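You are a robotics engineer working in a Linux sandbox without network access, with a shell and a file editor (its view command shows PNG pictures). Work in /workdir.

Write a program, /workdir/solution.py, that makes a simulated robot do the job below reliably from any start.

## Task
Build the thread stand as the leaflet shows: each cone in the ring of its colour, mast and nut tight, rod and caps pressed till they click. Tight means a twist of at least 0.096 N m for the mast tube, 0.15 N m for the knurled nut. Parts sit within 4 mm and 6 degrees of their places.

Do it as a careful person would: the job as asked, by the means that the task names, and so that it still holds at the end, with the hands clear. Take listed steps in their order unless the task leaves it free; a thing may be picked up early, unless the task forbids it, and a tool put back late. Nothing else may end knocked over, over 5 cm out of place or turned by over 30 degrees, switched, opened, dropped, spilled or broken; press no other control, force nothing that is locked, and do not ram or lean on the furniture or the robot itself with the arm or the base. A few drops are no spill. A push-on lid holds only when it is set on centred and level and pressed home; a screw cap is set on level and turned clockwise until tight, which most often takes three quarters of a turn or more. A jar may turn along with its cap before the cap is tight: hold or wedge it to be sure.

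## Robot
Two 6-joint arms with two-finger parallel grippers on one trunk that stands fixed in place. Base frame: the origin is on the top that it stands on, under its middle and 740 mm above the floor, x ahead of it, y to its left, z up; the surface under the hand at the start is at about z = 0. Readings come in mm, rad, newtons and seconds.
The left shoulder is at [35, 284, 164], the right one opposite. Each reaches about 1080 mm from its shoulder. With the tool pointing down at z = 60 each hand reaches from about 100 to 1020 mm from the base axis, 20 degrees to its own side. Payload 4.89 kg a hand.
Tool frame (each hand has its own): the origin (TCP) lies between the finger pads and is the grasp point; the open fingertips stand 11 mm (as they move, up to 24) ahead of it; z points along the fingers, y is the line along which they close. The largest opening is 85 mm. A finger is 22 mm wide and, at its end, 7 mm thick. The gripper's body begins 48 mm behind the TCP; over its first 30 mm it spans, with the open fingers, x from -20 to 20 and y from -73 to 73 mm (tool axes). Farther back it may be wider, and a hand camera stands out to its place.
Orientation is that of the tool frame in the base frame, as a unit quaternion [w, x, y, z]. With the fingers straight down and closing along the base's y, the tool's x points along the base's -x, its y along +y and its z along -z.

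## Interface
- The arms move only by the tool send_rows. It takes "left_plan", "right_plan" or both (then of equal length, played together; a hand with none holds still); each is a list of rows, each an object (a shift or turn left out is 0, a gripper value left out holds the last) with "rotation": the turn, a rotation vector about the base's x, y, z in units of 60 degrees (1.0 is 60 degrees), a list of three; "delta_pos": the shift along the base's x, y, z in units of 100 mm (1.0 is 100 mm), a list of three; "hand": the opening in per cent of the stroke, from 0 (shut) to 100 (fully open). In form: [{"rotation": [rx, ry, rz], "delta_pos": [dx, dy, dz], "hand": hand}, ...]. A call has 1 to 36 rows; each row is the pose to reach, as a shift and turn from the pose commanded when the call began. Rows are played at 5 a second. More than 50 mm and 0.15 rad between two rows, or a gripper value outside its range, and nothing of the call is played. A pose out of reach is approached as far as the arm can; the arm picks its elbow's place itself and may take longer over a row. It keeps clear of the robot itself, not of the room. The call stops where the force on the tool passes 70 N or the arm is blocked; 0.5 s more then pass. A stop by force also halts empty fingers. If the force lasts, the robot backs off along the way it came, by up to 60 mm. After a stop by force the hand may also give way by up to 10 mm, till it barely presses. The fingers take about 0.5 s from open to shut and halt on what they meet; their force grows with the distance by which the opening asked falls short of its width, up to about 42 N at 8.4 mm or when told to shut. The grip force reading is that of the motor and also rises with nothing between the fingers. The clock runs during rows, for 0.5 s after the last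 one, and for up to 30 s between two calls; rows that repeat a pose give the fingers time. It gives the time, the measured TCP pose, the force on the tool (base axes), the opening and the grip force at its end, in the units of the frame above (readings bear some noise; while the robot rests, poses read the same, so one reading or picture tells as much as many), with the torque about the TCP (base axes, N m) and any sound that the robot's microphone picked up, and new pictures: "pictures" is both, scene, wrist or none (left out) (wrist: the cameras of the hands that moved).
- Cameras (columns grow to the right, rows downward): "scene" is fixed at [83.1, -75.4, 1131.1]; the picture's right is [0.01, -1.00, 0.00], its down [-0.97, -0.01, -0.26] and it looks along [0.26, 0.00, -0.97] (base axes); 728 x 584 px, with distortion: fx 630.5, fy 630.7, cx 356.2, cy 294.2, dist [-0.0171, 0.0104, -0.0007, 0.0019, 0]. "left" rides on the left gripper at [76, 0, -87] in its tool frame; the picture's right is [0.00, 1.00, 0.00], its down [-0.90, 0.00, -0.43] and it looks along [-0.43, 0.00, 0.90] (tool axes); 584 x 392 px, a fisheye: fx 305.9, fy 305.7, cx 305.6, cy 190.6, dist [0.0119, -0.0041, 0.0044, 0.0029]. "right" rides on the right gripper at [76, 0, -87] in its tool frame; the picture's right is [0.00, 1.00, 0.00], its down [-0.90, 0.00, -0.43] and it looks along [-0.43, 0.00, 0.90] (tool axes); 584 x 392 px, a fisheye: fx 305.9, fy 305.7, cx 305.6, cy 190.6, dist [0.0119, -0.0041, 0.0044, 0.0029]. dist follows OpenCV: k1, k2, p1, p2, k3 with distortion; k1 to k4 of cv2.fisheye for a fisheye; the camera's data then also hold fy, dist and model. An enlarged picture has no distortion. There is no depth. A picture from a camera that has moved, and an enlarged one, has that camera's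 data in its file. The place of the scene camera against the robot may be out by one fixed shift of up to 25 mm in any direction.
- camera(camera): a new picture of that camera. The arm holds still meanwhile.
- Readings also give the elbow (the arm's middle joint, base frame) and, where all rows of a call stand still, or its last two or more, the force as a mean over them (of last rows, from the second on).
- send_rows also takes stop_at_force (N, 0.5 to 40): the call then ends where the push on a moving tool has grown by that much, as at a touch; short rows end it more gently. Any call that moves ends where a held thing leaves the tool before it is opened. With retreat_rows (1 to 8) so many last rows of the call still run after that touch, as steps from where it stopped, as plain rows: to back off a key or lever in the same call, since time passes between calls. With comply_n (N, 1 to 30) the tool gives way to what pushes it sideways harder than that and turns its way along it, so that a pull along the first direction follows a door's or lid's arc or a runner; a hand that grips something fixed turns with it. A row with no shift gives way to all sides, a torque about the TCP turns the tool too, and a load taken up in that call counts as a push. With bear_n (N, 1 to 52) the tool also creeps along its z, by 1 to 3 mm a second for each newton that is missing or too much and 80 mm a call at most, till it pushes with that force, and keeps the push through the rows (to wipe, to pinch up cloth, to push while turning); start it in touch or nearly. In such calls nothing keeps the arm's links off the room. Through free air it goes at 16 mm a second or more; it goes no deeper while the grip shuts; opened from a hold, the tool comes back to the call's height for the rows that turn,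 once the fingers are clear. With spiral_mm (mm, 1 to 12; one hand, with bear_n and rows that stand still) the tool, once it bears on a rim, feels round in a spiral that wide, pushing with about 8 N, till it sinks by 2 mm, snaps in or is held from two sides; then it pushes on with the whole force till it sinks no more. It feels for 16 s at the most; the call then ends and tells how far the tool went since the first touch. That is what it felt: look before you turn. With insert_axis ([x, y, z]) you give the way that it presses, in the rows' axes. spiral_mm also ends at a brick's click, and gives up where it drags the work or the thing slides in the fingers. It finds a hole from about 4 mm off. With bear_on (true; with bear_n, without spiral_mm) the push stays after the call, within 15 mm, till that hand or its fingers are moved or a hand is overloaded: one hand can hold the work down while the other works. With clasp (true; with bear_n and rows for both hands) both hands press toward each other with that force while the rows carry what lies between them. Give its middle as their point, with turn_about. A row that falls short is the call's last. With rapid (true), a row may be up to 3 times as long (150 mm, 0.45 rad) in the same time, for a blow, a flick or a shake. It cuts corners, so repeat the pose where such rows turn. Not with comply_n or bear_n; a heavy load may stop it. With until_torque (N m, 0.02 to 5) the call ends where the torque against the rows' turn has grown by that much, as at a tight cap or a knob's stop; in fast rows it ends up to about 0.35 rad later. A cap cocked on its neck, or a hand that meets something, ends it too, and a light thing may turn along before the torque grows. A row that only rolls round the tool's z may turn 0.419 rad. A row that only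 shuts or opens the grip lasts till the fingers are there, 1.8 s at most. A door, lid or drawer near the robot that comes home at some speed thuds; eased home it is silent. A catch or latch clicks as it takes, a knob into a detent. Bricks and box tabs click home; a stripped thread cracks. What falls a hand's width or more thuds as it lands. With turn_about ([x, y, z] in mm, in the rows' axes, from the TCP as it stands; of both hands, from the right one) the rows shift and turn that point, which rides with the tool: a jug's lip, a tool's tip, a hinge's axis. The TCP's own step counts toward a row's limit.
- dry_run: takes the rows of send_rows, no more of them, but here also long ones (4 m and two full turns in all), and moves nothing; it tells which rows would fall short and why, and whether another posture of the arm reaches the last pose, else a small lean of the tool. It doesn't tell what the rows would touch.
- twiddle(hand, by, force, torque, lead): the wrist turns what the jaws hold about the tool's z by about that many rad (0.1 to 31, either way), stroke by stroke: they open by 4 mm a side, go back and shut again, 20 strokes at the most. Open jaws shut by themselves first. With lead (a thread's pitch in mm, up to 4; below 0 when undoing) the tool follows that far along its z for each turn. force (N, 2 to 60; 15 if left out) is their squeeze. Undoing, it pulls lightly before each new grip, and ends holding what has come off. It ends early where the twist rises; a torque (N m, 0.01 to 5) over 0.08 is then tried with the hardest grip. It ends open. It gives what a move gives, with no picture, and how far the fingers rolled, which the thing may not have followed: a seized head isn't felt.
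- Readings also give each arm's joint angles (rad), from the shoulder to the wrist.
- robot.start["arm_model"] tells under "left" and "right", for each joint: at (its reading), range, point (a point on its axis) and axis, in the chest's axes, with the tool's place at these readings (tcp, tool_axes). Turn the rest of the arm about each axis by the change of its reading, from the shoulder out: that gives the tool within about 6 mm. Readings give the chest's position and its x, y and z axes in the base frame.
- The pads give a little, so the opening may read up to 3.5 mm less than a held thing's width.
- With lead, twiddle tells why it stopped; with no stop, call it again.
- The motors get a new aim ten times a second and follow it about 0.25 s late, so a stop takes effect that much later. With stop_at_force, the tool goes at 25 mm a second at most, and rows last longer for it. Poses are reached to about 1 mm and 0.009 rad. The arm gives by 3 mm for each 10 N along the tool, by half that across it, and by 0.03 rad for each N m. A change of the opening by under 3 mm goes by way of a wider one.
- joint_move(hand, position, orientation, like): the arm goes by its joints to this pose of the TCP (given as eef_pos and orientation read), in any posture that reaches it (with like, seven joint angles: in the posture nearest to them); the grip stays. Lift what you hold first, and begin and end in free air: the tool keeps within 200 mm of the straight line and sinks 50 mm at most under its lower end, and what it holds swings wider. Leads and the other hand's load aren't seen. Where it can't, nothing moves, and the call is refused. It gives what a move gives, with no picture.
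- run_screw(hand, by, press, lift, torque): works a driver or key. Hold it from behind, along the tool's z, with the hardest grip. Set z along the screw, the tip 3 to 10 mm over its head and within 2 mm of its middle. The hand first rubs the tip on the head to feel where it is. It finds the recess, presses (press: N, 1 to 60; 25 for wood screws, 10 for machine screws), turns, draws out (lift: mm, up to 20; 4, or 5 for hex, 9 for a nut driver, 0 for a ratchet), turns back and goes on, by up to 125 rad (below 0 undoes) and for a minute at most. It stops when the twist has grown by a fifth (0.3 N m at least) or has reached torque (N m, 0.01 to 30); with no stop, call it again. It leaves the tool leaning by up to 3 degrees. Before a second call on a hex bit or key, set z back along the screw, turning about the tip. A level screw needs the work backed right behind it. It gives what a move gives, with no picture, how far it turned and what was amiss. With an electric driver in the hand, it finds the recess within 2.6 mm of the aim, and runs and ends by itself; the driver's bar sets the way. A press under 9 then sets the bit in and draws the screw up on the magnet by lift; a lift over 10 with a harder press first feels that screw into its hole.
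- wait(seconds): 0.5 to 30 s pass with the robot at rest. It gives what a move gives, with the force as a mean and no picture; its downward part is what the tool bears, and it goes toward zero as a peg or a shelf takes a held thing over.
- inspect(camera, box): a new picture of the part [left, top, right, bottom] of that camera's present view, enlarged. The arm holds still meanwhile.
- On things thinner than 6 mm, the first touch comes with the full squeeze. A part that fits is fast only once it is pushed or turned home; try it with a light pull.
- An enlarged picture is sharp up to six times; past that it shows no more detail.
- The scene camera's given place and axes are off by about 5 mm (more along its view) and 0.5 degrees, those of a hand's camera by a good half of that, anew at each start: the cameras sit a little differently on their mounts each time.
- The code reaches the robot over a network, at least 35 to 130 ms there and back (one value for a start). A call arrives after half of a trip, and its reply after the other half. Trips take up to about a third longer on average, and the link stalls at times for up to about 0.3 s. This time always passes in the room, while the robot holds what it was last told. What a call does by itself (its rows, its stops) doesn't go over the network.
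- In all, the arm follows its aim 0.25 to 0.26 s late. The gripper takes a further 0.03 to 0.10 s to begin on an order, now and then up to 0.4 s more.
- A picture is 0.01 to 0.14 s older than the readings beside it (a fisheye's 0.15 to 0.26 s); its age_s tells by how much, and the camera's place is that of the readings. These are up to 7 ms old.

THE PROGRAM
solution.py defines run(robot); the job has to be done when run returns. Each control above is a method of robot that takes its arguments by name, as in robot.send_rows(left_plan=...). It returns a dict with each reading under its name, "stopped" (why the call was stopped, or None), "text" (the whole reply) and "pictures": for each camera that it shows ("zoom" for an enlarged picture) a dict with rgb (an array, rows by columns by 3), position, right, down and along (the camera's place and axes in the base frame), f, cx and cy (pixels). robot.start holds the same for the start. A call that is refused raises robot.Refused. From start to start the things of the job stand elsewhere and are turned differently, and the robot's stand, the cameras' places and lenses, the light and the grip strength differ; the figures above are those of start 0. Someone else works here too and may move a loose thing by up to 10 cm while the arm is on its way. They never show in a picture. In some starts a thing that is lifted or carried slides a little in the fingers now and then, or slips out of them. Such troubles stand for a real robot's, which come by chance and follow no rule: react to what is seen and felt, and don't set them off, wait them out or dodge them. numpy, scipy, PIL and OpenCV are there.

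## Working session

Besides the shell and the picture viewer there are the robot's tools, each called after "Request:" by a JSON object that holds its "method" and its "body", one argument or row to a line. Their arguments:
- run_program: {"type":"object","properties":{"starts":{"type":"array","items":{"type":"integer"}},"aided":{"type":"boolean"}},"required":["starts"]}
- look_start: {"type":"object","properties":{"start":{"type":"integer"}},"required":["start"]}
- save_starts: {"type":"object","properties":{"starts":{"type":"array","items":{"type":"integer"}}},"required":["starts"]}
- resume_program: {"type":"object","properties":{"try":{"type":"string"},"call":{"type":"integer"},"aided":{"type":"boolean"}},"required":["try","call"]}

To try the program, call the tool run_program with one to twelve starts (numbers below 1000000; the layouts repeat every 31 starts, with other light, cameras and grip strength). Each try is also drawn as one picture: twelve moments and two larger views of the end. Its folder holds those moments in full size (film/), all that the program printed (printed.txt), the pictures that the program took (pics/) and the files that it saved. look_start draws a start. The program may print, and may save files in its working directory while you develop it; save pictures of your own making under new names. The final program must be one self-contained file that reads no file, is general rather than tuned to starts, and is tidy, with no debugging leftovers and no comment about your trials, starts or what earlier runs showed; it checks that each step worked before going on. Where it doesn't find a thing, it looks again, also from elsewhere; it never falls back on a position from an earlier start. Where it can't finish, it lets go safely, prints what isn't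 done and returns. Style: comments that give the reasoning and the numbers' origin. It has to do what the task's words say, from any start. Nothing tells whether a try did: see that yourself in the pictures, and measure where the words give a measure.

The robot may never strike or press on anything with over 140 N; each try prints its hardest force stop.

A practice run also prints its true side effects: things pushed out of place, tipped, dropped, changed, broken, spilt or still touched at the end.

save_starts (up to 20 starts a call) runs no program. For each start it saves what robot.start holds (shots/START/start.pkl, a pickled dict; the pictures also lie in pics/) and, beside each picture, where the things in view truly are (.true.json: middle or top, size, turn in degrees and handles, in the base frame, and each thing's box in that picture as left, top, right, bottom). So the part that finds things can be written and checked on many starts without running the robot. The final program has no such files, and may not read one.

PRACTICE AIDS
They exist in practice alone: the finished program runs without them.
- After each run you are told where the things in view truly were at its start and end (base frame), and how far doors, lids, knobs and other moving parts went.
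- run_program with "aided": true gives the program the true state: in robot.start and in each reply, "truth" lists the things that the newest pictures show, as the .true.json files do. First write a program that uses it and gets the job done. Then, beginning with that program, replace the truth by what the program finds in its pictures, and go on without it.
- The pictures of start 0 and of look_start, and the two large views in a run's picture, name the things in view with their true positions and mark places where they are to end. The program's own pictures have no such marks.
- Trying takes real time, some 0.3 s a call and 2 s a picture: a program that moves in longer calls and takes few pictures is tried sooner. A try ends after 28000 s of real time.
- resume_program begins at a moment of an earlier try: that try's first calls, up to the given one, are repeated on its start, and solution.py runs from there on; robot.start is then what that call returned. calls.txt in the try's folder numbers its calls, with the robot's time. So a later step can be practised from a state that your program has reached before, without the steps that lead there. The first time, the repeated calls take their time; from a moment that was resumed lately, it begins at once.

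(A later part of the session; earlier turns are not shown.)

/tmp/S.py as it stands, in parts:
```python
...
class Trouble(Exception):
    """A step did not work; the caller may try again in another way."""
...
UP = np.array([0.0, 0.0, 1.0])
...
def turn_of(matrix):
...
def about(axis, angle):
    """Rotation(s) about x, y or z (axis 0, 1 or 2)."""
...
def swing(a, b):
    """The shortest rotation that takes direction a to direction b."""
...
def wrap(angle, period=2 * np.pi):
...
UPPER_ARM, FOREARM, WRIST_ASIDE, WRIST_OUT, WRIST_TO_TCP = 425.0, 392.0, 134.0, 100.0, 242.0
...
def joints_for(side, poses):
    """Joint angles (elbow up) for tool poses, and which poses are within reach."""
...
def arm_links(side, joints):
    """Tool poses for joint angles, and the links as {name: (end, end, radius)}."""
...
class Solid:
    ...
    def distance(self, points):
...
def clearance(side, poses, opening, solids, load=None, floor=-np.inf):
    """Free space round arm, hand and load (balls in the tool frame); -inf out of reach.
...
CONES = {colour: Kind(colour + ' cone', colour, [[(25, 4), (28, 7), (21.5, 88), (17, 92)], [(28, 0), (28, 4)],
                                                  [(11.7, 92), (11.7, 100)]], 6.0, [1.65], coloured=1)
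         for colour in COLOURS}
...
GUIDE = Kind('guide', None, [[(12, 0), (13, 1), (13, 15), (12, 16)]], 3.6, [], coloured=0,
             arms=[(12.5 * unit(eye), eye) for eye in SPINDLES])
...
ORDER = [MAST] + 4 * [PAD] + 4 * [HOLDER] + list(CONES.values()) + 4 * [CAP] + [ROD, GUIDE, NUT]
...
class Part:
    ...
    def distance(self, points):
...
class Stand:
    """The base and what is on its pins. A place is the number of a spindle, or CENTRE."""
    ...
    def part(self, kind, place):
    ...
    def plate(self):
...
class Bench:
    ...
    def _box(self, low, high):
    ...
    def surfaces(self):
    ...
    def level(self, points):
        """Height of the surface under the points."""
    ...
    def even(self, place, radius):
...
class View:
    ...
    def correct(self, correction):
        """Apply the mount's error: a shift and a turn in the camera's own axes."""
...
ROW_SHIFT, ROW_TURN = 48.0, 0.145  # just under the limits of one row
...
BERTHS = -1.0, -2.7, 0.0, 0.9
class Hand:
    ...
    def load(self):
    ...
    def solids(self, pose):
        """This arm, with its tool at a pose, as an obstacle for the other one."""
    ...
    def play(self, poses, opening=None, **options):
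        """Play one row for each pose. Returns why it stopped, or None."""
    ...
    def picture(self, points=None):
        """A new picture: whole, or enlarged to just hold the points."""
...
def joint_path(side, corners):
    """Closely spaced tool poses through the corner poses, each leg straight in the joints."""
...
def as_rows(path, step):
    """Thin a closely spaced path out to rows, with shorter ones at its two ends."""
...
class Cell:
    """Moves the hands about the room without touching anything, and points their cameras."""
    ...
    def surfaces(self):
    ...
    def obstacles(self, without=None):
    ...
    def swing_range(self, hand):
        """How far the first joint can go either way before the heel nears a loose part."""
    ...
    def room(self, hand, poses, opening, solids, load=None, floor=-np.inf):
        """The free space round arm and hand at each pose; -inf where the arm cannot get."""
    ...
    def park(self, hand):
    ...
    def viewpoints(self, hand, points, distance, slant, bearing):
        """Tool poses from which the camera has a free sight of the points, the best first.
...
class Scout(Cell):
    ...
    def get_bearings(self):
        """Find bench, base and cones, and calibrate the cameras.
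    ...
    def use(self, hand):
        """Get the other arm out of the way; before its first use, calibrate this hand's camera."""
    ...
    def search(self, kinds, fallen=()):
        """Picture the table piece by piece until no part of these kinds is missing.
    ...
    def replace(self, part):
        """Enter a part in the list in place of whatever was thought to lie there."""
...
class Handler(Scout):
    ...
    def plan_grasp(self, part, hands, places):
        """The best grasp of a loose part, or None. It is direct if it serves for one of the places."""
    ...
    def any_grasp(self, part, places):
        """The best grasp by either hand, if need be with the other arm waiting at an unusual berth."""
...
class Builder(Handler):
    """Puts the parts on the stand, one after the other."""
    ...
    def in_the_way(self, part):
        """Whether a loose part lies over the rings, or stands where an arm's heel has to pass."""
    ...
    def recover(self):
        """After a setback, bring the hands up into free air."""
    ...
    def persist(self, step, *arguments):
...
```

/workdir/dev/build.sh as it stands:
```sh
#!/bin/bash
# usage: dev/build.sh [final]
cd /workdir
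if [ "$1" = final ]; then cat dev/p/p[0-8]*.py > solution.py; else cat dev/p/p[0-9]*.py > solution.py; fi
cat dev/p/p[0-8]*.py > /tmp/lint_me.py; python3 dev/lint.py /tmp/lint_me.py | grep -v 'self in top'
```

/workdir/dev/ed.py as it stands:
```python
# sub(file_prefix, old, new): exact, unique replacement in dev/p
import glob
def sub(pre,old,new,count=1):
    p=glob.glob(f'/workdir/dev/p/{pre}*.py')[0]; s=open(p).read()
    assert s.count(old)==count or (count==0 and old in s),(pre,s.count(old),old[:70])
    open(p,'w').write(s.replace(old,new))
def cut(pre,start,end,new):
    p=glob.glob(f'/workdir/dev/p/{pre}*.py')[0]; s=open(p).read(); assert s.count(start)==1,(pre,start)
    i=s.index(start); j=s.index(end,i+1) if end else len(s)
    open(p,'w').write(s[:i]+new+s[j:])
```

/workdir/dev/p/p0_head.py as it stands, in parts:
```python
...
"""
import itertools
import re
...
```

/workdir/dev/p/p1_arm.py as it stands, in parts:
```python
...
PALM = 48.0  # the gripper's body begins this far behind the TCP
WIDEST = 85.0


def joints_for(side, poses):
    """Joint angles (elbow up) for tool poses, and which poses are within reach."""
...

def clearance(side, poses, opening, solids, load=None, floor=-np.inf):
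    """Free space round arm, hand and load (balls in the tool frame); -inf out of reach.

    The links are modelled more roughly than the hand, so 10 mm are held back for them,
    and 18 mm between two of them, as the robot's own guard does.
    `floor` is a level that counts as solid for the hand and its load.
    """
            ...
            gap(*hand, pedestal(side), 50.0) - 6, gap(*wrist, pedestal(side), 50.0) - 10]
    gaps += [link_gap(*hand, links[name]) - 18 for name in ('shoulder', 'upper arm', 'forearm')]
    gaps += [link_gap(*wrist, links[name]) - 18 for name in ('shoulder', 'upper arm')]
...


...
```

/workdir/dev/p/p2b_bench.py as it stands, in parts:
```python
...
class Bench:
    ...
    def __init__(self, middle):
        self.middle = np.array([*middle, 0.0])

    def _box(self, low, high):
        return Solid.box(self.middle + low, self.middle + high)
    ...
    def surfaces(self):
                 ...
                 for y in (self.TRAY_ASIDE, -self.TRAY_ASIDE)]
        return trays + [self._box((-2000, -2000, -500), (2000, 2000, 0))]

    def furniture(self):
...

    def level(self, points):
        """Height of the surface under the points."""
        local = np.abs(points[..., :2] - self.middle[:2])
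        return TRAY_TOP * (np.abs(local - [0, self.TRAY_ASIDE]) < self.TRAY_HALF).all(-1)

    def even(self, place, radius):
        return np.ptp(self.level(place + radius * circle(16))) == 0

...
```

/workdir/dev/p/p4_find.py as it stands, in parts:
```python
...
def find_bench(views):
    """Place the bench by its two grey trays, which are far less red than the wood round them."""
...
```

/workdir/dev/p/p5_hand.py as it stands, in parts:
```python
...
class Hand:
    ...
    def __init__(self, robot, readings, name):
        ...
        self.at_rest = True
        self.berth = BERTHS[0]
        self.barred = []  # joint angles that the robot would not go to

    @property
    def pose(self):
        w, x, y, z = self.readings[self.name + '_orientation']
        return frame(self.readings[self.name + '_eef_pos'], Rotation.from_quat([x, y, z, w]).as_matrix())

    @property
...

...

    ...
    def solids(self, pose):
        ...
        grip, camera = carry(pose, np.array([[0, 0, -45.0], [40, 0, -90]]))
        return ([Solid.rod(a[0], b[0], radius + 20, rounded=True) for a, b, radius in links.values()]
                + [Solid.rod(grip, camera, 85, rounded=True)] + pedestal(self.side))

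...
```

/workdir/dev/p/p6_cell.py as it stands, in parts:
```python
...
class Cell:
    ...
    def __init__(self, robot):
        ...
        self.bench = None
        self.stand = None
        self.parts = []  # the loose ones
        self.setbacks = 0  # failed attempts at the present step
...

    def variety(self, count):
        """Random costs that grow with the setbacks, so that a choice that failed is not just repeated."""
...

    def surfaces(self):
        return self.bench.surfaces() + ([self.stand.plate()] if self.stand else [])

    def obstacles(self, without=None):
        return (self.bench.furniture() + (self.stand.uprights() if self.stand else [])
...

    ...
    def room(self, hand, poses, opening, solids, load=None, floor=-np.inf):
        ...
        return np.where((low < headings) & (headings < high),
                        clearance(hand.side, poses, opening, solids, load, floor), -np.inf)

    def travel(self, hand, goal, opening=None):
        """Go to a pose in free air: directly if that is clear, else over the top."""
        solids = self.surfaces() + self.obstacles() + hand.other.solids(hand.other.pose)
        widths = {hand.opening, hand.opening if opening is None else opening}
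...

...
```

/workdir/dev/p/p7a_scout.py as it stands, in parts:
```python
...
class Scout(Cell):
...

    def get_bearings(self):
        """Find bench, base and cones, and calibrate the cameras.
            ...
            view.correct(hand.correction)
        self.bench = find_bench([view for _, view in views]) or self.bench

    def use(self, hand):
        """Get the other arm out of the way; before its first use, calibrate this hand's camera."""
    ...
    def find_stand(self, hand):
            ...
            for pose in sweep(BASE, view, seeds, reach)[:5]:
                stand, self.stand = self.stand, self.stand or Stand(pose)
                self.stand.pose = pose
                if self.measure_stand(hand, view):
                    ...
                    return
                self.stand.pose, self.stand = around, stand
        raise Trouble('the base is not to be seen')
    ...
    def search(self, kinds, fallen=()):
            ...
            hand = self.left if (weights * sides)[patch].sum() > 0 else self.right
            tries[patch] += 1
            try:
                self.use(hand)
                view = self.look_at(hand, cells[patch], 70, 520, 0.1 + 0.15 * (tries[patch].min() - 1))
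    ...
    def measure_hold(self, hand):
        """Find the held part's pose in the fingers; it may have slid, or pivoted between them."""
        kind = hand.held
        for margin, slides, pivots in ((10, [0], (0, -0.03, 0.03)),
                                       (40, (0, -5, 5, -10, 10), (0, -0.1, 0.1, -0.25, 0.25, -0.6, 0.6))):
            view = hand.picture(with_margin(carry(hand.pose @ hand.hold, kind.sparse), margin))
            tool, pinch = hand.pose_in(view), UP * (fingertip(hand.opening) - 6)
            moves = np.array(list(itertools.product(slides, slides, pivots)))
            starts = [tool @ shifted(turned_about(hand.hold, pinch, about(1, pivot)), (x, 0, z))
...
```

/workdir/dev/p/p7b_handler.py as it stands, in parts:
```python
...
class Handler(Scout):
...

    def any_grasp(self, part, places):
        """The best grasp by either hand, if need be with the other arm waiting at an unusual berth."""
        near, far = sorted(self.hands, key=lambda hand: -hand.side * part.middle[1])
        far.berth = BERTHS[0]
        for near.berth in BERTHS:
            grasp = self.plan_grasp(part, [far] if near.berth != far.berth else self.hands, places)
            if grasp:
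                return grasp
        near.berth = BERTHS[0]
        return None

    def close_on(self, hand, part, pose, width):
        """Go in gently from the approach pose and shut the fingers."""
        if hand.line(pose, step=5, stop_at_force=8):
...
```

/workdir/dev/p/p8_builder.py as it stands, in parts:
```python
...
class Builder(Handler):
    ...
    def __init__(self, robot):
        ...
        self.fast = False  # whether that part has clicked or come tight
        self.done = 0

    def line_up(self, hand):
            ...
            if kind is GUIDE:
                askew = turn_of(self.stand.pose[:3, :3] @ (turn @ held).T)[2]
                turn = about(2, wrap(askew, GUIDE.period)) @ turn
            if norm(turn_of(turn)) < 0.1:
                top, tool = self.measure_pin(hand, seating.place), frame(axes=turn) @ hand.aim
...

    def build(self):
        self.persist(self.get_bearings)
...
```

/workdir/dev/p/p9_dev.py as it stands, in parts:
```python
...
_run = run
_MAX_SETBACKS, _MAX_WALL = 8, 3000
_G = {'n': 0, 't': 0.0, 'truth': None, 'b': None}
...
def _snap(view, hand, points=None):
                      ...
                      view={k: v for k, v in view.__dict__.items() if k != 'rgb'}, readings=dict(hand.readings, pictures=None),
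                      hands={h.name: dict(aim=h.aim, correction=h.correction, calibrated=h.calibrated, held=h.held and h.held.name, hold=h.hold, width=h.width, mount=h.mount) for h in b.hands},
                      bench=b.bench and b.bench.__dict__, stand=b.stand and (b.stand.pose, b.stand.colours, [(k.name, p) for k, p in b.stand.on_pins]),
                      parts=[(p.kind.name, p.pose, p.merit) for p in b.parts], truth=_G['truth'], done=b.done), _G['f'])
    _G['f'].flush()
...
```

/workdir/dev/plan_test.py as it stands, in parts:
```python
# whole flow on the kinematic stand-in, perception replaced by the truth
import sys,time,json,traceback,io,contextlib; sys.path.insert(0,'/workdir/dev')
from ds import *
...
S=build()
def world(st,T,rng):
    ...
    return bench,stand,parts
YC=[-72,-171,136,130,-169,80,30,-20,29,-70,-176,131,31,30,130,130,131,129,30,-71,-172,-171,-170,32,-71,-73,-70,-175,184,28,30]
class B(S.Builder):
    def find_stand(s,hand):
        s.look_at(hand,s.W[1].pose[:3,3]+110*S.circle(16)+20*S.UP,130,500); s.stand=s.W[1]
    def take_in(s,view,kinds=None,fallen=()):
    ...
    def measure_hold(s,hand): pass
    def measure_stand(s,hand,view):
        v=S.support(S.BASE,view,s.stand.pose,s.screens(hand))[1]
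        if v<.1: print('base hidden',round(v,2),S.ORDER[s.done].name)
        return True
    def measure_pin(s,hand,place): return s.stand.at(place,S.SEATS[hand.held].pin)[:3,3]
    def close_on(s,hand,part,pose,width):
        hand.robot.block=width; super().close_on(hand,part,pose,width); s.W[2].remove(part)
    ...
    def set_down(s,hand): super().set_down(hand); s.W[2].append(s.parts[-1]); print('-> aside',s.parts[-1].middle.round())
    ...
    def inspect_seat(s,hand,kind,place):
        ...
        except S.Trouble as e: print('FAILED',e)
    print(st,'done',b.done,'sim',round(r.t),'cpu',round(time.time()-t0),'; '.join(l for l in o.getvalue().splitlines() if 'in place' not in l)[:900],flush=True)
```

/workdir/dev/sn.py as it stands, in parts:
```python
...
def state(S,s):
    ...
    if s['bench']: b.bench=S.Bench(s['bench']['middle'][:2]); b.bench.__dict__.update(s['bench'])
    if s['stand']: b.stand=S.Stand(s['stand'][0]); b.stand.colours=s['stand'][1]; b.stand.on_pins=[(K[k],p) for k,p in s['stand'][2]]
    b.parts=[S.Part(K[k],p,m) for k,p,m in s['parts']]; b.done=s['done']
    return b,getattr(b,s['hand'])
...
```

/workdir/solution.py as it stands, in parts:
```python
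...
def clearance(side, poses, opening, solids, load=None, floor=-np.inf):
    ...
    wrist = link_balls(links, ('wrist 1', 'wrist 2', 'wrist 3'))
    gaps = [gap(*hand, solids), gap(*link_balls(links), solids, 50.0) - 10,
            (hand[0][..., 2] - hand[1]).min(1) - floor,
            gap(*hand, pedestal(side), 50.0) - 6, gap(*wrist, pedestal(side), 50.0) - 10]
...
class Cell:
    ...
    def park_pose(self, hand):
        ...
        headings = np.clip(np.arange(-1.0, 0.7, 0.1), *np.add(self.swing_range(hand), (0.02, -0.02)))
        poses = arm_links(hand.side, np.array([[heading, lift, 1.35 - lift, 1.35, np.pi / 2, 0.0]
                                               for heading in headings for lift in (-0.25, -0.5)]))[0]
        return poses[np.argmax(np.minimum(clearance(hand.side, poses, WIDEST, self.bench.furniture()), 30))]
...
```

View /tmp/m.png

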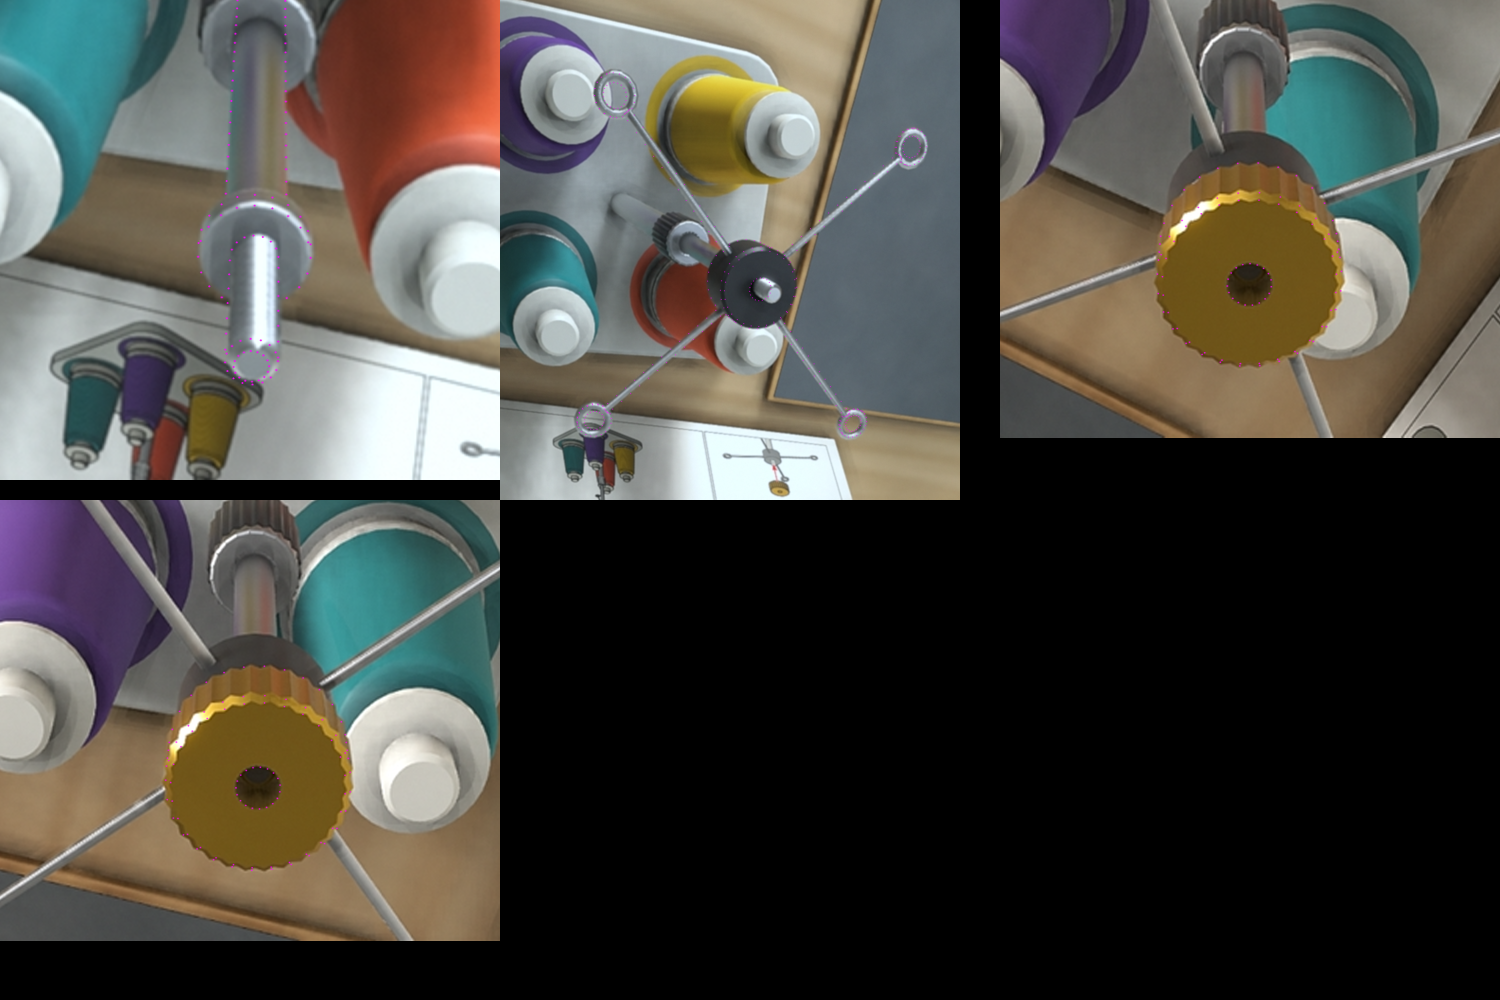

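```bash
cd /workdir && export OMP_NUM_THREADS=1 OPENBLAS_NUM_THREADS=1 && cat > /tmp/e2.py <<'E'
import sys; sys.path.insert(0,'/workdir/dev')
from ed import *
# caution
sub('p1','''def clearance(side, poses, opening, solids, load=None, floor=-np.inf):''','''def clearance(side, poses, opening, solids, load=None, floor=-np.inf, caution=CAUTIONS[0]):''')
sub('p1','''    and 18 mm between two of them, as the robot's own guard does.
    `floor` is a level that counts as solid for the hand and its load.''','''    and `caution` between two of them. `floor` is a level that counts as solid for hand and load.''')
sub('p1','links[name]) - 18 for','links[name]) - caution for',2)
sub('p1','''WIDEST = 85.0
''','''WIDEST = 85.0
# The robot itself keeps its links up to 18 mm apart. Where that leaves no grasp, it is asked for less.
CAUTIONS = 18.0, 4.0
''')
sub('p5','radius + 20, rounded=True)','radius + self.caution, rounded=True)')
sub('p5','''        self.berth = BERTHS[0]
''','''        self.berth, self.caution = BERTHS[0], CAUTIONS[0]
''')
sub('p6','clearance(hand.side, poses, opening, solids, load, floor), -np.inf)','clearance(hand.side, poses, opening, solids, load, floor, hand.caution), -np.inf)')
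cut('p7b','    def any_grasp(','    def close_on','''    def any_grasp(self, part, places):
        """The best grasp by either hand; if need be with the arms closer together, or one at an unusual berth."""
        near, far = sorted(self.hands, key=lambda hand: -hand.side * part.middle[1])
        far.berth = BERTHS[0]
        for near.caution, near.berth in itertools.product(CAUTIONS, BERTHS):
            far.caution = near.caution
            grasp = self.plan_grasp(part, [far] if near.berth != far.berth else self.hands, places)
            if grasp:
                return grasp
        near.berth, near.caution, far.caution = BERTHS[0], CAUTIONS[0], CAUTIONS[0]
        return None

''')
# base top as a level
sub('p2b','''        self.middle = np.array([*middle, 0.0])
''','''        self.middle = np.array([*middle, 0.0])
        self.stand = None
''')
sub('p2b','''        return trays + [self._box((-2000, -2000, -500), (2000, 2000, 0))]
''','''        table = self._box((-2000, -2000, -500), (2000, 2000, 0))
        return trays + [table] + ([self.stand.plate()] if self.stand else [])
''')
cut('p2b','    def level(','    def even(','''    def level(self, points):
        """Height of the surface under the points."""
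        return np.max([(solid.distance(points * [1, 1, 0] + 4 * UP) < 0) * (solid.pose[2, 3] + solid.half[2])
                       for solid in self.surfaces()], 0)

''')
sub('p6','''        self.stand = None
''','')
sub('p6','''    def variety(self''','''    @property
    def stand(self):
        return self.bench and self.bench.stand

    def variety(self''')
cut('p6','    def surfaces(self)','    def obstacles(','')
for p in ('p6','p7b','p8'): sub(p,'self.surfaces()','self.bench.surfaces()',0)
sub('p7a','''        self.bench = find_bench([view for _, view in views]) or self.bench
''','''        self.bench.middle = (find_bench([view for _, view in views]) or self.bench).middle
''')
sub('p7a','''                stand, self.stand = self.stand, self.stand or Stand(pose)
''','''                known, self.bench.stand = self.stand, self.stand or Stand(pose)
''')
sub('p7a','self.stand.pose, self.stand = around, stand','self.stand.pose, self.bench.stand = around, known')
sub('p7a','''            tries[patch] += 1
''','''            tries[patch] += 1
            hand.other.berth = BERTHS[int(tries[patch].min() == 2)]
''')
# get_bearings split so that a retry does not repeat the blind moves
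cut('p7a','    def get_bearings(','    def use(','''    def look_round(self):
        """Find the bench and the cones; returns the pictures, each with the hand that took it.

        While nothing is known, each hand only rises, draws in and rolls; its arm does not swing.
        """
        views = []
        for rolls in ((-1.5, 1.5), (2.9, 0.0)):
            for hand in self.hands:
                heading, lift, elbow, _, _, roll = hand.joints
                reach = min(UPPER_ARM * np.sin(lift) + FOREARM * np.sin(lift + elbow), 320)
                lift = np.arcsin((reach - FOREARM * np.sin(1.2)) / UPPER_ARM)
                poses = arm_links(hand.side, np.array([[heading, lift, 1.2 - lift, 1.2, np.pi / 2, turn]
                                                       for turn in (roll, *rolls)]))[0]
                for via, pose in zip(poses, poses[1:]):
                    hand.play(as_rows(joint_path(hand.side, [hand.aim, via, pose]), ROW_SHIFT))
                    views.append((hand, hand.picture()))
            self.bench = find_bench([view for _, view in views])
            if self.bench:
                for _, view in views:
                    self.take_in(view, CONES.values())
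                return views
        raise Trouble('the trays are not to be seen')

    def survey(self, first_views):
        """Calibrate both cameras, place the bench again with that knowledge, and find all loose parts."""
        self.use(self.right)
        self.use(self.left)
        for hand, view in first_views:
            view.correct(hand.correction)
        self.bench.middle = (find_bench([view for _, view in first_views]) or self.bench).middle
        self.search(set(ORDER))

''')
cut('p8','    def build(self)',None,'''    def next_kind(self):
        """The leaflet's order. It leaves the cones free: those in the way go first, lying ones last."""
        cones = [part for part in self.parts if part.kind in CONES.values() and part.kind in self.to_do]
        if self.to_do[0] in CONES.values() and cones:
            return max(cones, key=lambda part: round(part.pose[2, 2]) + self.in_the_way(part)).kind
        return self.to_do[0]

    def check_guide(self, hand):
        """The nut may have dragged the guide round as it came tight."""
        guide = self.inspect_seat(hand, GUIDE, Stand.CENTRE)
        if guide is None or abs(self.askew(guide.pose[:3, :3])) > 0.09:
            raise Trouble("the guide's eyelets are not over the spindles")

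    def build(self):
        self.persist(self.survey, self.persist(self.look_round))
        while self.to_do:
            kind = self.next_kind()
            self.persist(self.add, kind)
            (hand, _, _), self.under_way = self.under_way, None
            self.to_do.remove(kind)
            print(f'{kind.name} is in place')
        self.check_guide(hand)

    def withdraw(self):
        """Put down what is still held and fold the arms away."""
        for hand in self.hands:
            for step in (lambda: self.recover() or hand.held and self.set_down(hand), lambda: self.park(hand)):
                try:
                    self.persist(step)
                except Trouble as trouble:
                    print(f'The {hand.name} hand could not withdraw: {trouble}.')


def run(robot):
    builder = Builder(robot)
    try:
        builder.build()
        print('The thread stand is built.')
    except Trouble as trouble:
        print(f'Stopped: {trouble}. Not in place:', ', '.join(kind.name for kind in builder.to_do) or 'guide')
    if builder.stand:
        builder.withdraw()
''')
sub('p8','''        self.done = 0
''','''        self.to_do = list(ORDER)

    def askew(self, axes):
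        """The turn that brings the eyelets of a guide with these axes over the spindles."""
        return wrap(turn_of(self.stand.pose[:3, :3] @ axes.T)[2], GUIDE.period)
''')
sub('p8','''                askew = turn_of(self.stand.pose[:3, :3] @ (turn @ held).T)[2]
                turn = about(2, wrap(askew, GUIDE.period)) @ turn
''','''                turn = about(2, self.askew(turn @ held)) @ turn
''')
# set_down should work even when the part cannot be made out
sub('p7b','''        kind = hand.held
        self.measure_hold(hand)
        spots =''','''        kind = hand.held
        with contextlib.suppress(Trouble):  # the last measure will do: the part is lowered to a light touch
            self.measure_hold(hand)
        if not hand.held:
            raise Trouble(f'the {kind.name} slipped out of the fingers')
        spots =''')
sub('p0','import itertools','import contextlib\nimport itertools')
sub('p9',"bench=b.bench and b.bench.__dict__","bench=b.bench and dict(middle=b.bench.middle)")
sub('p9',"done=b.done","to_do=[k.name for k in b.to_do]")
sub('p9',"mount=h.mount)","mount=h.mount, berth=h.berth, caution=h.caution, barred=h.barred)")
E
python3 /tmp/e2.py
sed -i "s/if s\['stand'\]: b.stand=/if s['stand']: b.bench.stand=/; s/; b.done=s\['done'\]/; b.to_do=[K[k] for k in s['to_do']] if 'to_do' in s else S.ORDER[s['done']:]/" dev/sn.py
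sed -i "s/s.stand=s.W\[1\]/s.bench.stand=s.W[1]/; s/S.ORDER\[s.done\]/s.to_do[0]/; s/'done',b.done/'left',len(b.to_do)/" dev/plan_test.py
dev/build.sh; python3 - <<'E'
import json,glob
for st in (26,30,28):
    for f in sorted(glob.glob(f'/workdir/shots/{st}/pics/*scene*.true.json')):
        T=json.load(open(f)); T=T if isinstance(T,list) else T.get('things',T)
        print(st,[(t['name'][-6:],[round(x) for x in t['centre'][:2]]) for t in T])
E
```

```text
long lines: [236, 724, 801, 1619, 1670, 1671, 1754, 1957, 2008, 2013]
26 [('d base', [384, 13]), ('lt pad', [414, 535]), ('holder', [555, -415]), ('d cone', [386, 360]), ('lt pad', [348, 185]), ('holder', [147, -279]), ('d cone', [282, 383]), ('lt pad', [266, 481]), ('holder', [556, -278]), ('d cone', [212, 176]), ('lt pad', [159, 61]), ('holder', [306, -162]), ('d cone', [434, 241]), (' guide', [409, -215]), ('ol cap', [292, -290]), ('ol cap', [230, -34])]
30 [('d base', [367, 142]), ('lt pad', [602, 525]), ('holder', [90, -166]), ('d cone', [501, 446]), ('lt pad', [196, 129]), ('holder', [305, -25]), ('d cone', [182, 606]), ('lt pad', [280, 578]), ('holder', [629, -117]), ('d cone', [262, 381]), ('lt pad', [381, 378]), ('holder', [166, -284]), ('d cone', [404, 522]), (' guide', [454, -43]), ('ol cap', [175, -13]), ('ol cap', [278, -199])]
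28 [('d base', [268, 190]), ('lt pad', [356, 698]), ('holder', [422, 150]), ('d cone', [299, 446]), ('lt pad', [355, 363]), ('holder', [203, -177]), ('d cone', [188, 538]), ('lt pad', [204, 443]), ('holder', [365, -116]), ('d cone', [233, 638]), ('lt pad', [113, 247]), ('holder', [450, -285]), ('d cone', [425, 277]), (' guide', [383, -7]), ('ol cap', [93, -134]), ('ol cap', [274, -287])]
```

```bash
cd /workdir && export OMP_NUM_THREADS=1 OPENBLAS_NUM_THREADS=1 && sed -i "s/-73,-70,-175,184,28,30\]/-73,30,-175,184,28,130]/" dev/plan_test.py && (python3 dev/plan_test.py 26 10 & python3 dev/plan_test.py 30 28; wait)
```

```text
26 left 0 sim 769 cpu 36 -> aside [547. 480.  49.]; -> aside [427. 540.   6.]
30 left 0 sim 778 cpu 38 -> aside [487. 640.  49.]; -> aside [457. 460.  14.]
10 left 0 sim 776 cpu 40 teal cone l [273. 325.] 90; -> aside [398. 221.  64.]; red cone r [121.  41.] 90; base hidden 0.0 red cone; -> aside [337. 130.  14.]
28 left 16 sim 265 cpu 65 setback: no free way for the right hand; setback: no free way for the right hand; setback: no free way for the right hand; setback: no free way for the right hand; setback: no free way for the right hand; setback: no free way for the right hand; setback: no free way for the right hand; setback: no free way for the right hand; setback: no free way for the right hand; setback: no free way for the right hand; FAILED nine attempts failed
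```

```bash
cd /workdir && export OMP_NUM_THREADS=1 OPENBLAS_NUM_THREADS=1 && cat > /tmp/d28.py <<'E'
import sys; sys.path.insert(0,'/workdir/dev')
from plan_test import *
st=int(sys.argv[1]); r=F(S,st); b=B(r); b.W=world(st,r.start['truth'],np.random.default_rng(st))
S.find_bench=lambda v:b.W[0]; S.fit_base=lambda v,p,*a,**k:(p,1); S.ring_colours=lambda *a:S.COLOURS
tr=S.Cell.travel
def travel(s,h,goal,opening=None):
    try: return tr(s,h,goal,opening)
    except S.Trouble as e:
        print(e,[f.name for f in traceback.extract_stack()][-5:-1],'aim',h.aim[:3,3],h.joints,'goal',goal[:3,3],S.joints_for(h.side,goal[None])[0],'other',h.other.joints,s.swing_range(h),s.swing_range(h.other))
        ends=np.array([h.aim,goal])
        print(s.room(h,ends,h.opening,s.obstacles(),h.load),s.room(h,ends,h.opening,h.other.solids(h.other.pose),h.load),s.room(h,ends,h.opening,s.bench.surfaces(),h.load))
        if s.setbacks>0: raise SystemExit
        raise
S.Cell.travel=travel
b.build()
E
python3 /tmp/d28.py 28 | tail -8
```

```text
[40.   37.88] [29.   12.45] [40. 40.]
setback: no free way for the right hand
pad is in place
no free way for the right hand ['persist', 'add', 'fetch', 'take'] aim [245.41 377.63 160.29] [1.1  0.67 1.27 2.25 1.3  1.37] goal [204.   443.   134.71] [[ 1.25  1.07  0.48  1.55  1.57 -1.33]] other [ 0.   -0.25  1.6   1.35  1.57  0.  ] [np.float64(-2.8918495873371293), np.float64(5.08815041266287)] [np.float64(-1.5299999999999996), np.float64(3.4200000000000004)]
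[40.   37.88] [29.   12.45] [40. 40.]
setback: no free way for the right hand
no free way for the right hand ['persist', 'add', 'fetch', 'take'] aim [245.41 377.63 160.29] [1.1  0.67 1.27 2.25 1.3  1.37] goal [204.   443.   134.71] [[ 1.25  1.07  0.48  1.55  1.57 -1.33]] other [ 0.   -0.25  1.6   1.35  1.57  0.  ] [np.float64(-2.8918495873371293), np.float64(5.08815041266287)] [np.float64(-1.5299999999999996), np.float64(3.4200000000000004)]
[40.   37.88] [29.   12.45] [40. 40.]
```

```bash
cd /workdir && export OMP_NUM_THREADS=1 OPENBLAS_NUM_THREADS=1 && cat > /tmp/e3.py <<'E'
import sys; sys.path.insert(0,'/workdir/dev')
from ed import *
sub('p6','''        poses = arm_links(hand.side, np.array([[heading, lift, 1.35 - lift, 1.35, np.pi / 2, 0.0]
''','''        forearm = 1.35 if hand.berth < 0 else 0.6  # over the table it rears up, for the other arm to pass below
        poses = arm_links(hand.side, np.array([[heading, lift, forearm - lift, forearm, np.pi / 2, 0.0]
''')
E
python3 /tmp/e3.py; (python3 dev/plan_test.py 28 & python3 dev/plan_test.py 7; wait); sed -i 's/_MAX_SETBACKS, _MAX_WALL = 8, 3000/_MAX_SETBACKS, _MAX_WALL = 12, 3600/' dev/p/p9_dev.py; dev/build.sh; cp solution.py /tmp/sol_021.py
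```

```text
7 left 0 sim 717 cpu 35 pad l [ 32. 284.] 45
28 left 8 sim 505 cpu 71 setback: the left camera finds no viewpoint; setback: the left camera finds no viewpoint; setback: the left camera finds no viewpoint; setback: the left camera finds no viewpoint; setback: the left camera finds no viewpoint; setback: the left camera finds no viewpoint; setback: the left camera finds no viewpoint; setback: the left camera finds no viewpoint; setback: the left camera finds no viewpoint; FAILED nine attempts failed
long lines: [236, 724, 801, 1620, 1671, 1672, 1755, 1958, 2009, 2014]
```

```bash
cd /workdir && export OMP_NUM_THREADS=1 OPENBLAS_NUM_THREADS=1 && cat > /tmp/d28b.py <<'E'
import sys; sys.path.insert(0,'/workdir/dev')
from plan_test import *
st=int(sys.argv[1]); r=F(S,st); b=B(r); b.W=world(st,r.start['truth'],np.random.default_rng(st))
S.find_bench=lambda v:b.W[0]; S.fit_base=lambda v,p,*a,**k:(p,1); S.ring_colours=lambda *a:S.COLOURS
la=S.Cell.look_at
def look(s,h,points,*a,**k):
    try: return la(s,h,points,*a,**k)
    except S.Trouble as e:
        print(e,[f.name for f in traceback.extract_stack()][-5:-1],'aim',h.aim[:3,3],h.joints,'points',points.mean(0),'other',h.other.joints,s.swing_range(h),s.swing_range(h.other),len(s.viewpoints(h,points,a[1],0,None)))
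        print([(p.kind.name,p.middle.round()) for p in s.parts if p.kind.height>90])
        raise SystemExit
S.Cell.look_at=look
b.build()
E
python3 /tmp/d28b.py 28 | tail -22
```

```text
mast is in place
pad is in place
pad is in place
pad is in place
pad is in place
holder is in place
holder is in place
holder is in place
holder is in place
red cone is in place
purple cone is in place
yellow cone is in place
the left camera finds no viewpoint ['add', 'fetch', 'take', 'look_again'] aim [270.05 267.64 217.17] [-0.22 -0.66  2.31  1.41  1.32 -0.78] points [233.3  636.65  46.28] other [-0.2  -0.5   1.85  1.35  1.57 -0.  ] [np.float64(-4.212434668709266), np.float64(3.7675653312907333)] [np.float64(-4.1899999999999995), np.float64(3.79)] 335
[('teal cone', array([233., 638.,  54.])), ('rod', array([ 417., -145.,   69.]))]
```

```bash
cd /workdir && export OMP_NUM_THREADS=1 OPENBLAS_NUM_THREADS=1 && python3 - <<'E'
s=open('/tmp/d28b.py').read().replace("        raise SystemExit","""        V=s.viewpoints(h,points,a[1],0,None)[:5]; print(V[:,:3,3],S.joints_for(1,V)[0])
        for nm,so in (('obst',s.obstacles()),('other',h.other.solids(h.other.pose)),('none',[])): print(nm,s.room(h,np.concatenate([h.aim[None],V]),85,so))
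        print(S.joints_for(1,h.aim[None]))
        p=S.joint_path(1,[h.aim,V[0]]); print(S.joints_for(1,p)[1].astype(int), s.room(h,p[::4],85,s.obstacles()))
        raise SystemExit""")
open('/tmp/d28b.py','w').write(s)
E
python3 /tmp/d28b.py 28 | tail -22
```

```text
holder is in place
holder is in place
holder is in place
red cone is in place
purple cone is in place
yellow cone is in place
the left camera finds no viewpoint ['add', 'fetch', 'take', 'look_again'] aim [270.05 267.64 217.17] [-0.22 -0.66  2.31  1.41  1.32 -0.78] points [233.3  636.65  46.28] other [-0.2  -0.5   1.85  1.35  1.57 -0.  ] [np.float64(-4.212434668709266), np.float64(3.7675653312907333)] [np.float64(-4.1899999999999995), np.float64(3.79)] 335
[('teal cone', array([233., 638.,  54.])), ('rod', array([ 417., -145.,   69.]))]
[[288.45 649.38 251.99]
 [282.74 663.23 251.99]
 [273.64 675.13 251.99]
 [261.78 684.27 251.99]
 [247.95 690.02 251.99]] [[-1.1  -0.35  2.08  1.59  1.72 -0.82]
 [-1.16 -0.32  2.05  1.57  1.69 -0.62]
 [-1.22 -0.31  2.04  1.55  1.65 -0.43]
 [-1.3  -0.31  2.04  1.53  1.62 -0.24]
 [-1.37 -0.33  2.04  1.52  1.58 -0.06]]
obst [39.65 25.02 31.71 39.95 40.   40.  ]
other [40. 40. 40. 40. 40. 40.]
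none [40. 40. 40. 40. 40. 40.]
(array([[-0.22, -0.66,  2.31,  1.41,  1.32, -0.78]]), array([ True]))
[1 1 1 1 1 1 1 1 1 1 1 1 1 1 1 1 1 1 1 1 1 1 1 1 1 1 1 1 1 1 1 1 1 1 1 1 1 1 1 1 1 1 1 1 1 1 1 1 1 1 1 1 1 1 1 1 1 1 1 1 1 1 1 1 1 1 1 1 1 1 1 1 1 1] [39.65 33.71 28.11 22.91 18.18 13.97 10.36  7.4   5.16  3.66  2.93  3.    3.85  5.48  7.85 10.92 14.63 18.93 23.75]
```

```bash
cd /workdir && export OMP_NUM_THREADS=1 OPENBLAS_NUM_THREADS=1 && python3 - <<'E'
s=open('/tmp/d28b.py').read().replace("        raise SystemExit","""        jp=S.joint_path
        def j2(side,c):
            p=jp(side,c); print(len(c),p is not None and (s.room(h,p,85,s.obstacles()).min(),s.room(h,p,85,h.other.solids(h.other.pose)).min(),s.room(h,p,85,s.bench.surfaces()).min())); return p
        S.joint_path=j2
        s.travel(h,V[0],85)
        raise SystemExit""")
open('/tmp/d28b.py','w').write(s)
E
python3 /tmp/d28b.py 28 2>&1| tail -n +26 | head -30 | cut -c1-200
```

```text
none [40. 40. 40. 40. 40. 40.]
(array([[-0.22, -0.66,  2.31,  1.41,  1.32, -0.78]]), array([ True]))
[1 1 1 1 1 1 1 1 1 1 1 1 1 1 1 1 1 1 1 1 1 1 1 1 1 1 1 1 1 1 1 1 1 1 1 1 1 1 1 1 1 1 1 1 1 1 1 1 1 1 1 1 1 1 1 1 1 1 1 1 1 1 1 1 1 1 1 1 1 1 1 1 1 1] [39.65 33.71 28.11 22.91 18.18 13.97 10.36  7.4   
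2 (np.float64(2.8681114235428), np.float64(40.0), np.float64(40.0))
4 (np.float64(2.8681114235428), np.float64(40.0), np.float64(40.0))
4 (np.float64(2.8681114235428), np.float64(40.0), np.float64(40.0))
4 (np.float64(2.8681114235428), np.float64(40.0), np.float64(40.0))
4 (np.float64(2.8681114235428), np.float64(40.0), np.float64(40.0))
4 (np.float64(2.8681114235428), np.float64(40.0), np.float64(40.0))
4 (np.float64(2.8681114235428), np.float64(40.0), np.float64(40.0))
4 (np.float64(2.8681114235428), np.float64(40.0), np.float64(40.0))
6 (np.float64(-2.7528758187286257), np.float64(40.0), np.float64(40.0))
6 (np.float64(-2.7528758187286257), np.float64(40.0), np.float64(40.0))
6 (np.float64(2.8681114235428), np.float64(40.0), np.float64(40.0))
6 (np.float64(2.8681114235428), np.float64(40.0), np.float64(40.0))
6 (np.float64(2.8681114235428), np.float64(40.0), np.float64(40.0))
6 (np.float64(2.8681114235428), np.float64(40.0), np.float64(40.0))
6 (np.float64(2.8681114235428), np.float64(40.0), np.float64(40.0))
6 (np.float64(2.8681114235428), np.float64(40.0), np.float64(40.0))
6 (np.float64(-102.41348462541146), np.float64(40.0), np.float64(40.0))
6 (np.float64(-102.41348462541146), np.float64(40.0), np.float64(40.0))
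5 (np.float64(2.8665675250220914), np.float64(40.0), np.float64(40.0))
5 (np.float64(2.869496109294616), np.float64(40.0), np.float64(40.0))
5 (np.float64(-9.317219723623909), np.float64(40.0), np.float64(40.0))
5 (np.float64(2.8687014967050715), np.float64(40.0), np.float64(40.0))
5 (np.float64(2.8711933828882223), np.float64(40.0), np.float64(40.0))
5 (np.float64(2.8681235107930547), np.float64(40.0), np.float64(40.0))
5 (np.float64(2.868630489923447), np.float64(40.0), np.float64(40.0))
5 (np.float64(-46.78044361373588), np.float64(40.0), np.float64(40.0))
5 (np.float64(2.871008077023575), np.float64(40.0), np.float64(40.0))
```

```bash
cd /workdir && export OMP_NUM_THREADS=1 OPENBLAS_NUM_THREADS=1 && cat > /tmp/e4.py <<'E'
import sys; sys.path.insert(0,'/workdir/dev')
from ed import *
sub('p1','''    gaps = [gap(*hand, solids), gap(*link_balls(links), solids, 50.0) - 10,
''','''    gaps = [gap(*hand, solids), gap(*link_balls(links, list(links)[1:]), solids, 50.0) - 10,
            3 * gap(*link_balls(links, ['shoulder']), solids),  # it only swings, and cuts no corners
''')
E
python3 /tmp/e4.py; dev/build.sh; cp solution.py /tmp/sol_021.py; python3 dev/plan_test.py 28; (nohup python3 dev/plan_test.py $(seq 0 2 30) > /tmp/pt_a.txt 2>&1 &) ; (sleep 3; nohup python3 dev/plan_test.py $(seq 1 2 30) > /tmp/pt_b.txt 2>&1 &)
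```

```text
long lines: [236, 725, 802, 1621, 1672, 1673, 1756, 1959, 2010, 2015]
28 left 0 sim 750 cpu 43 
```

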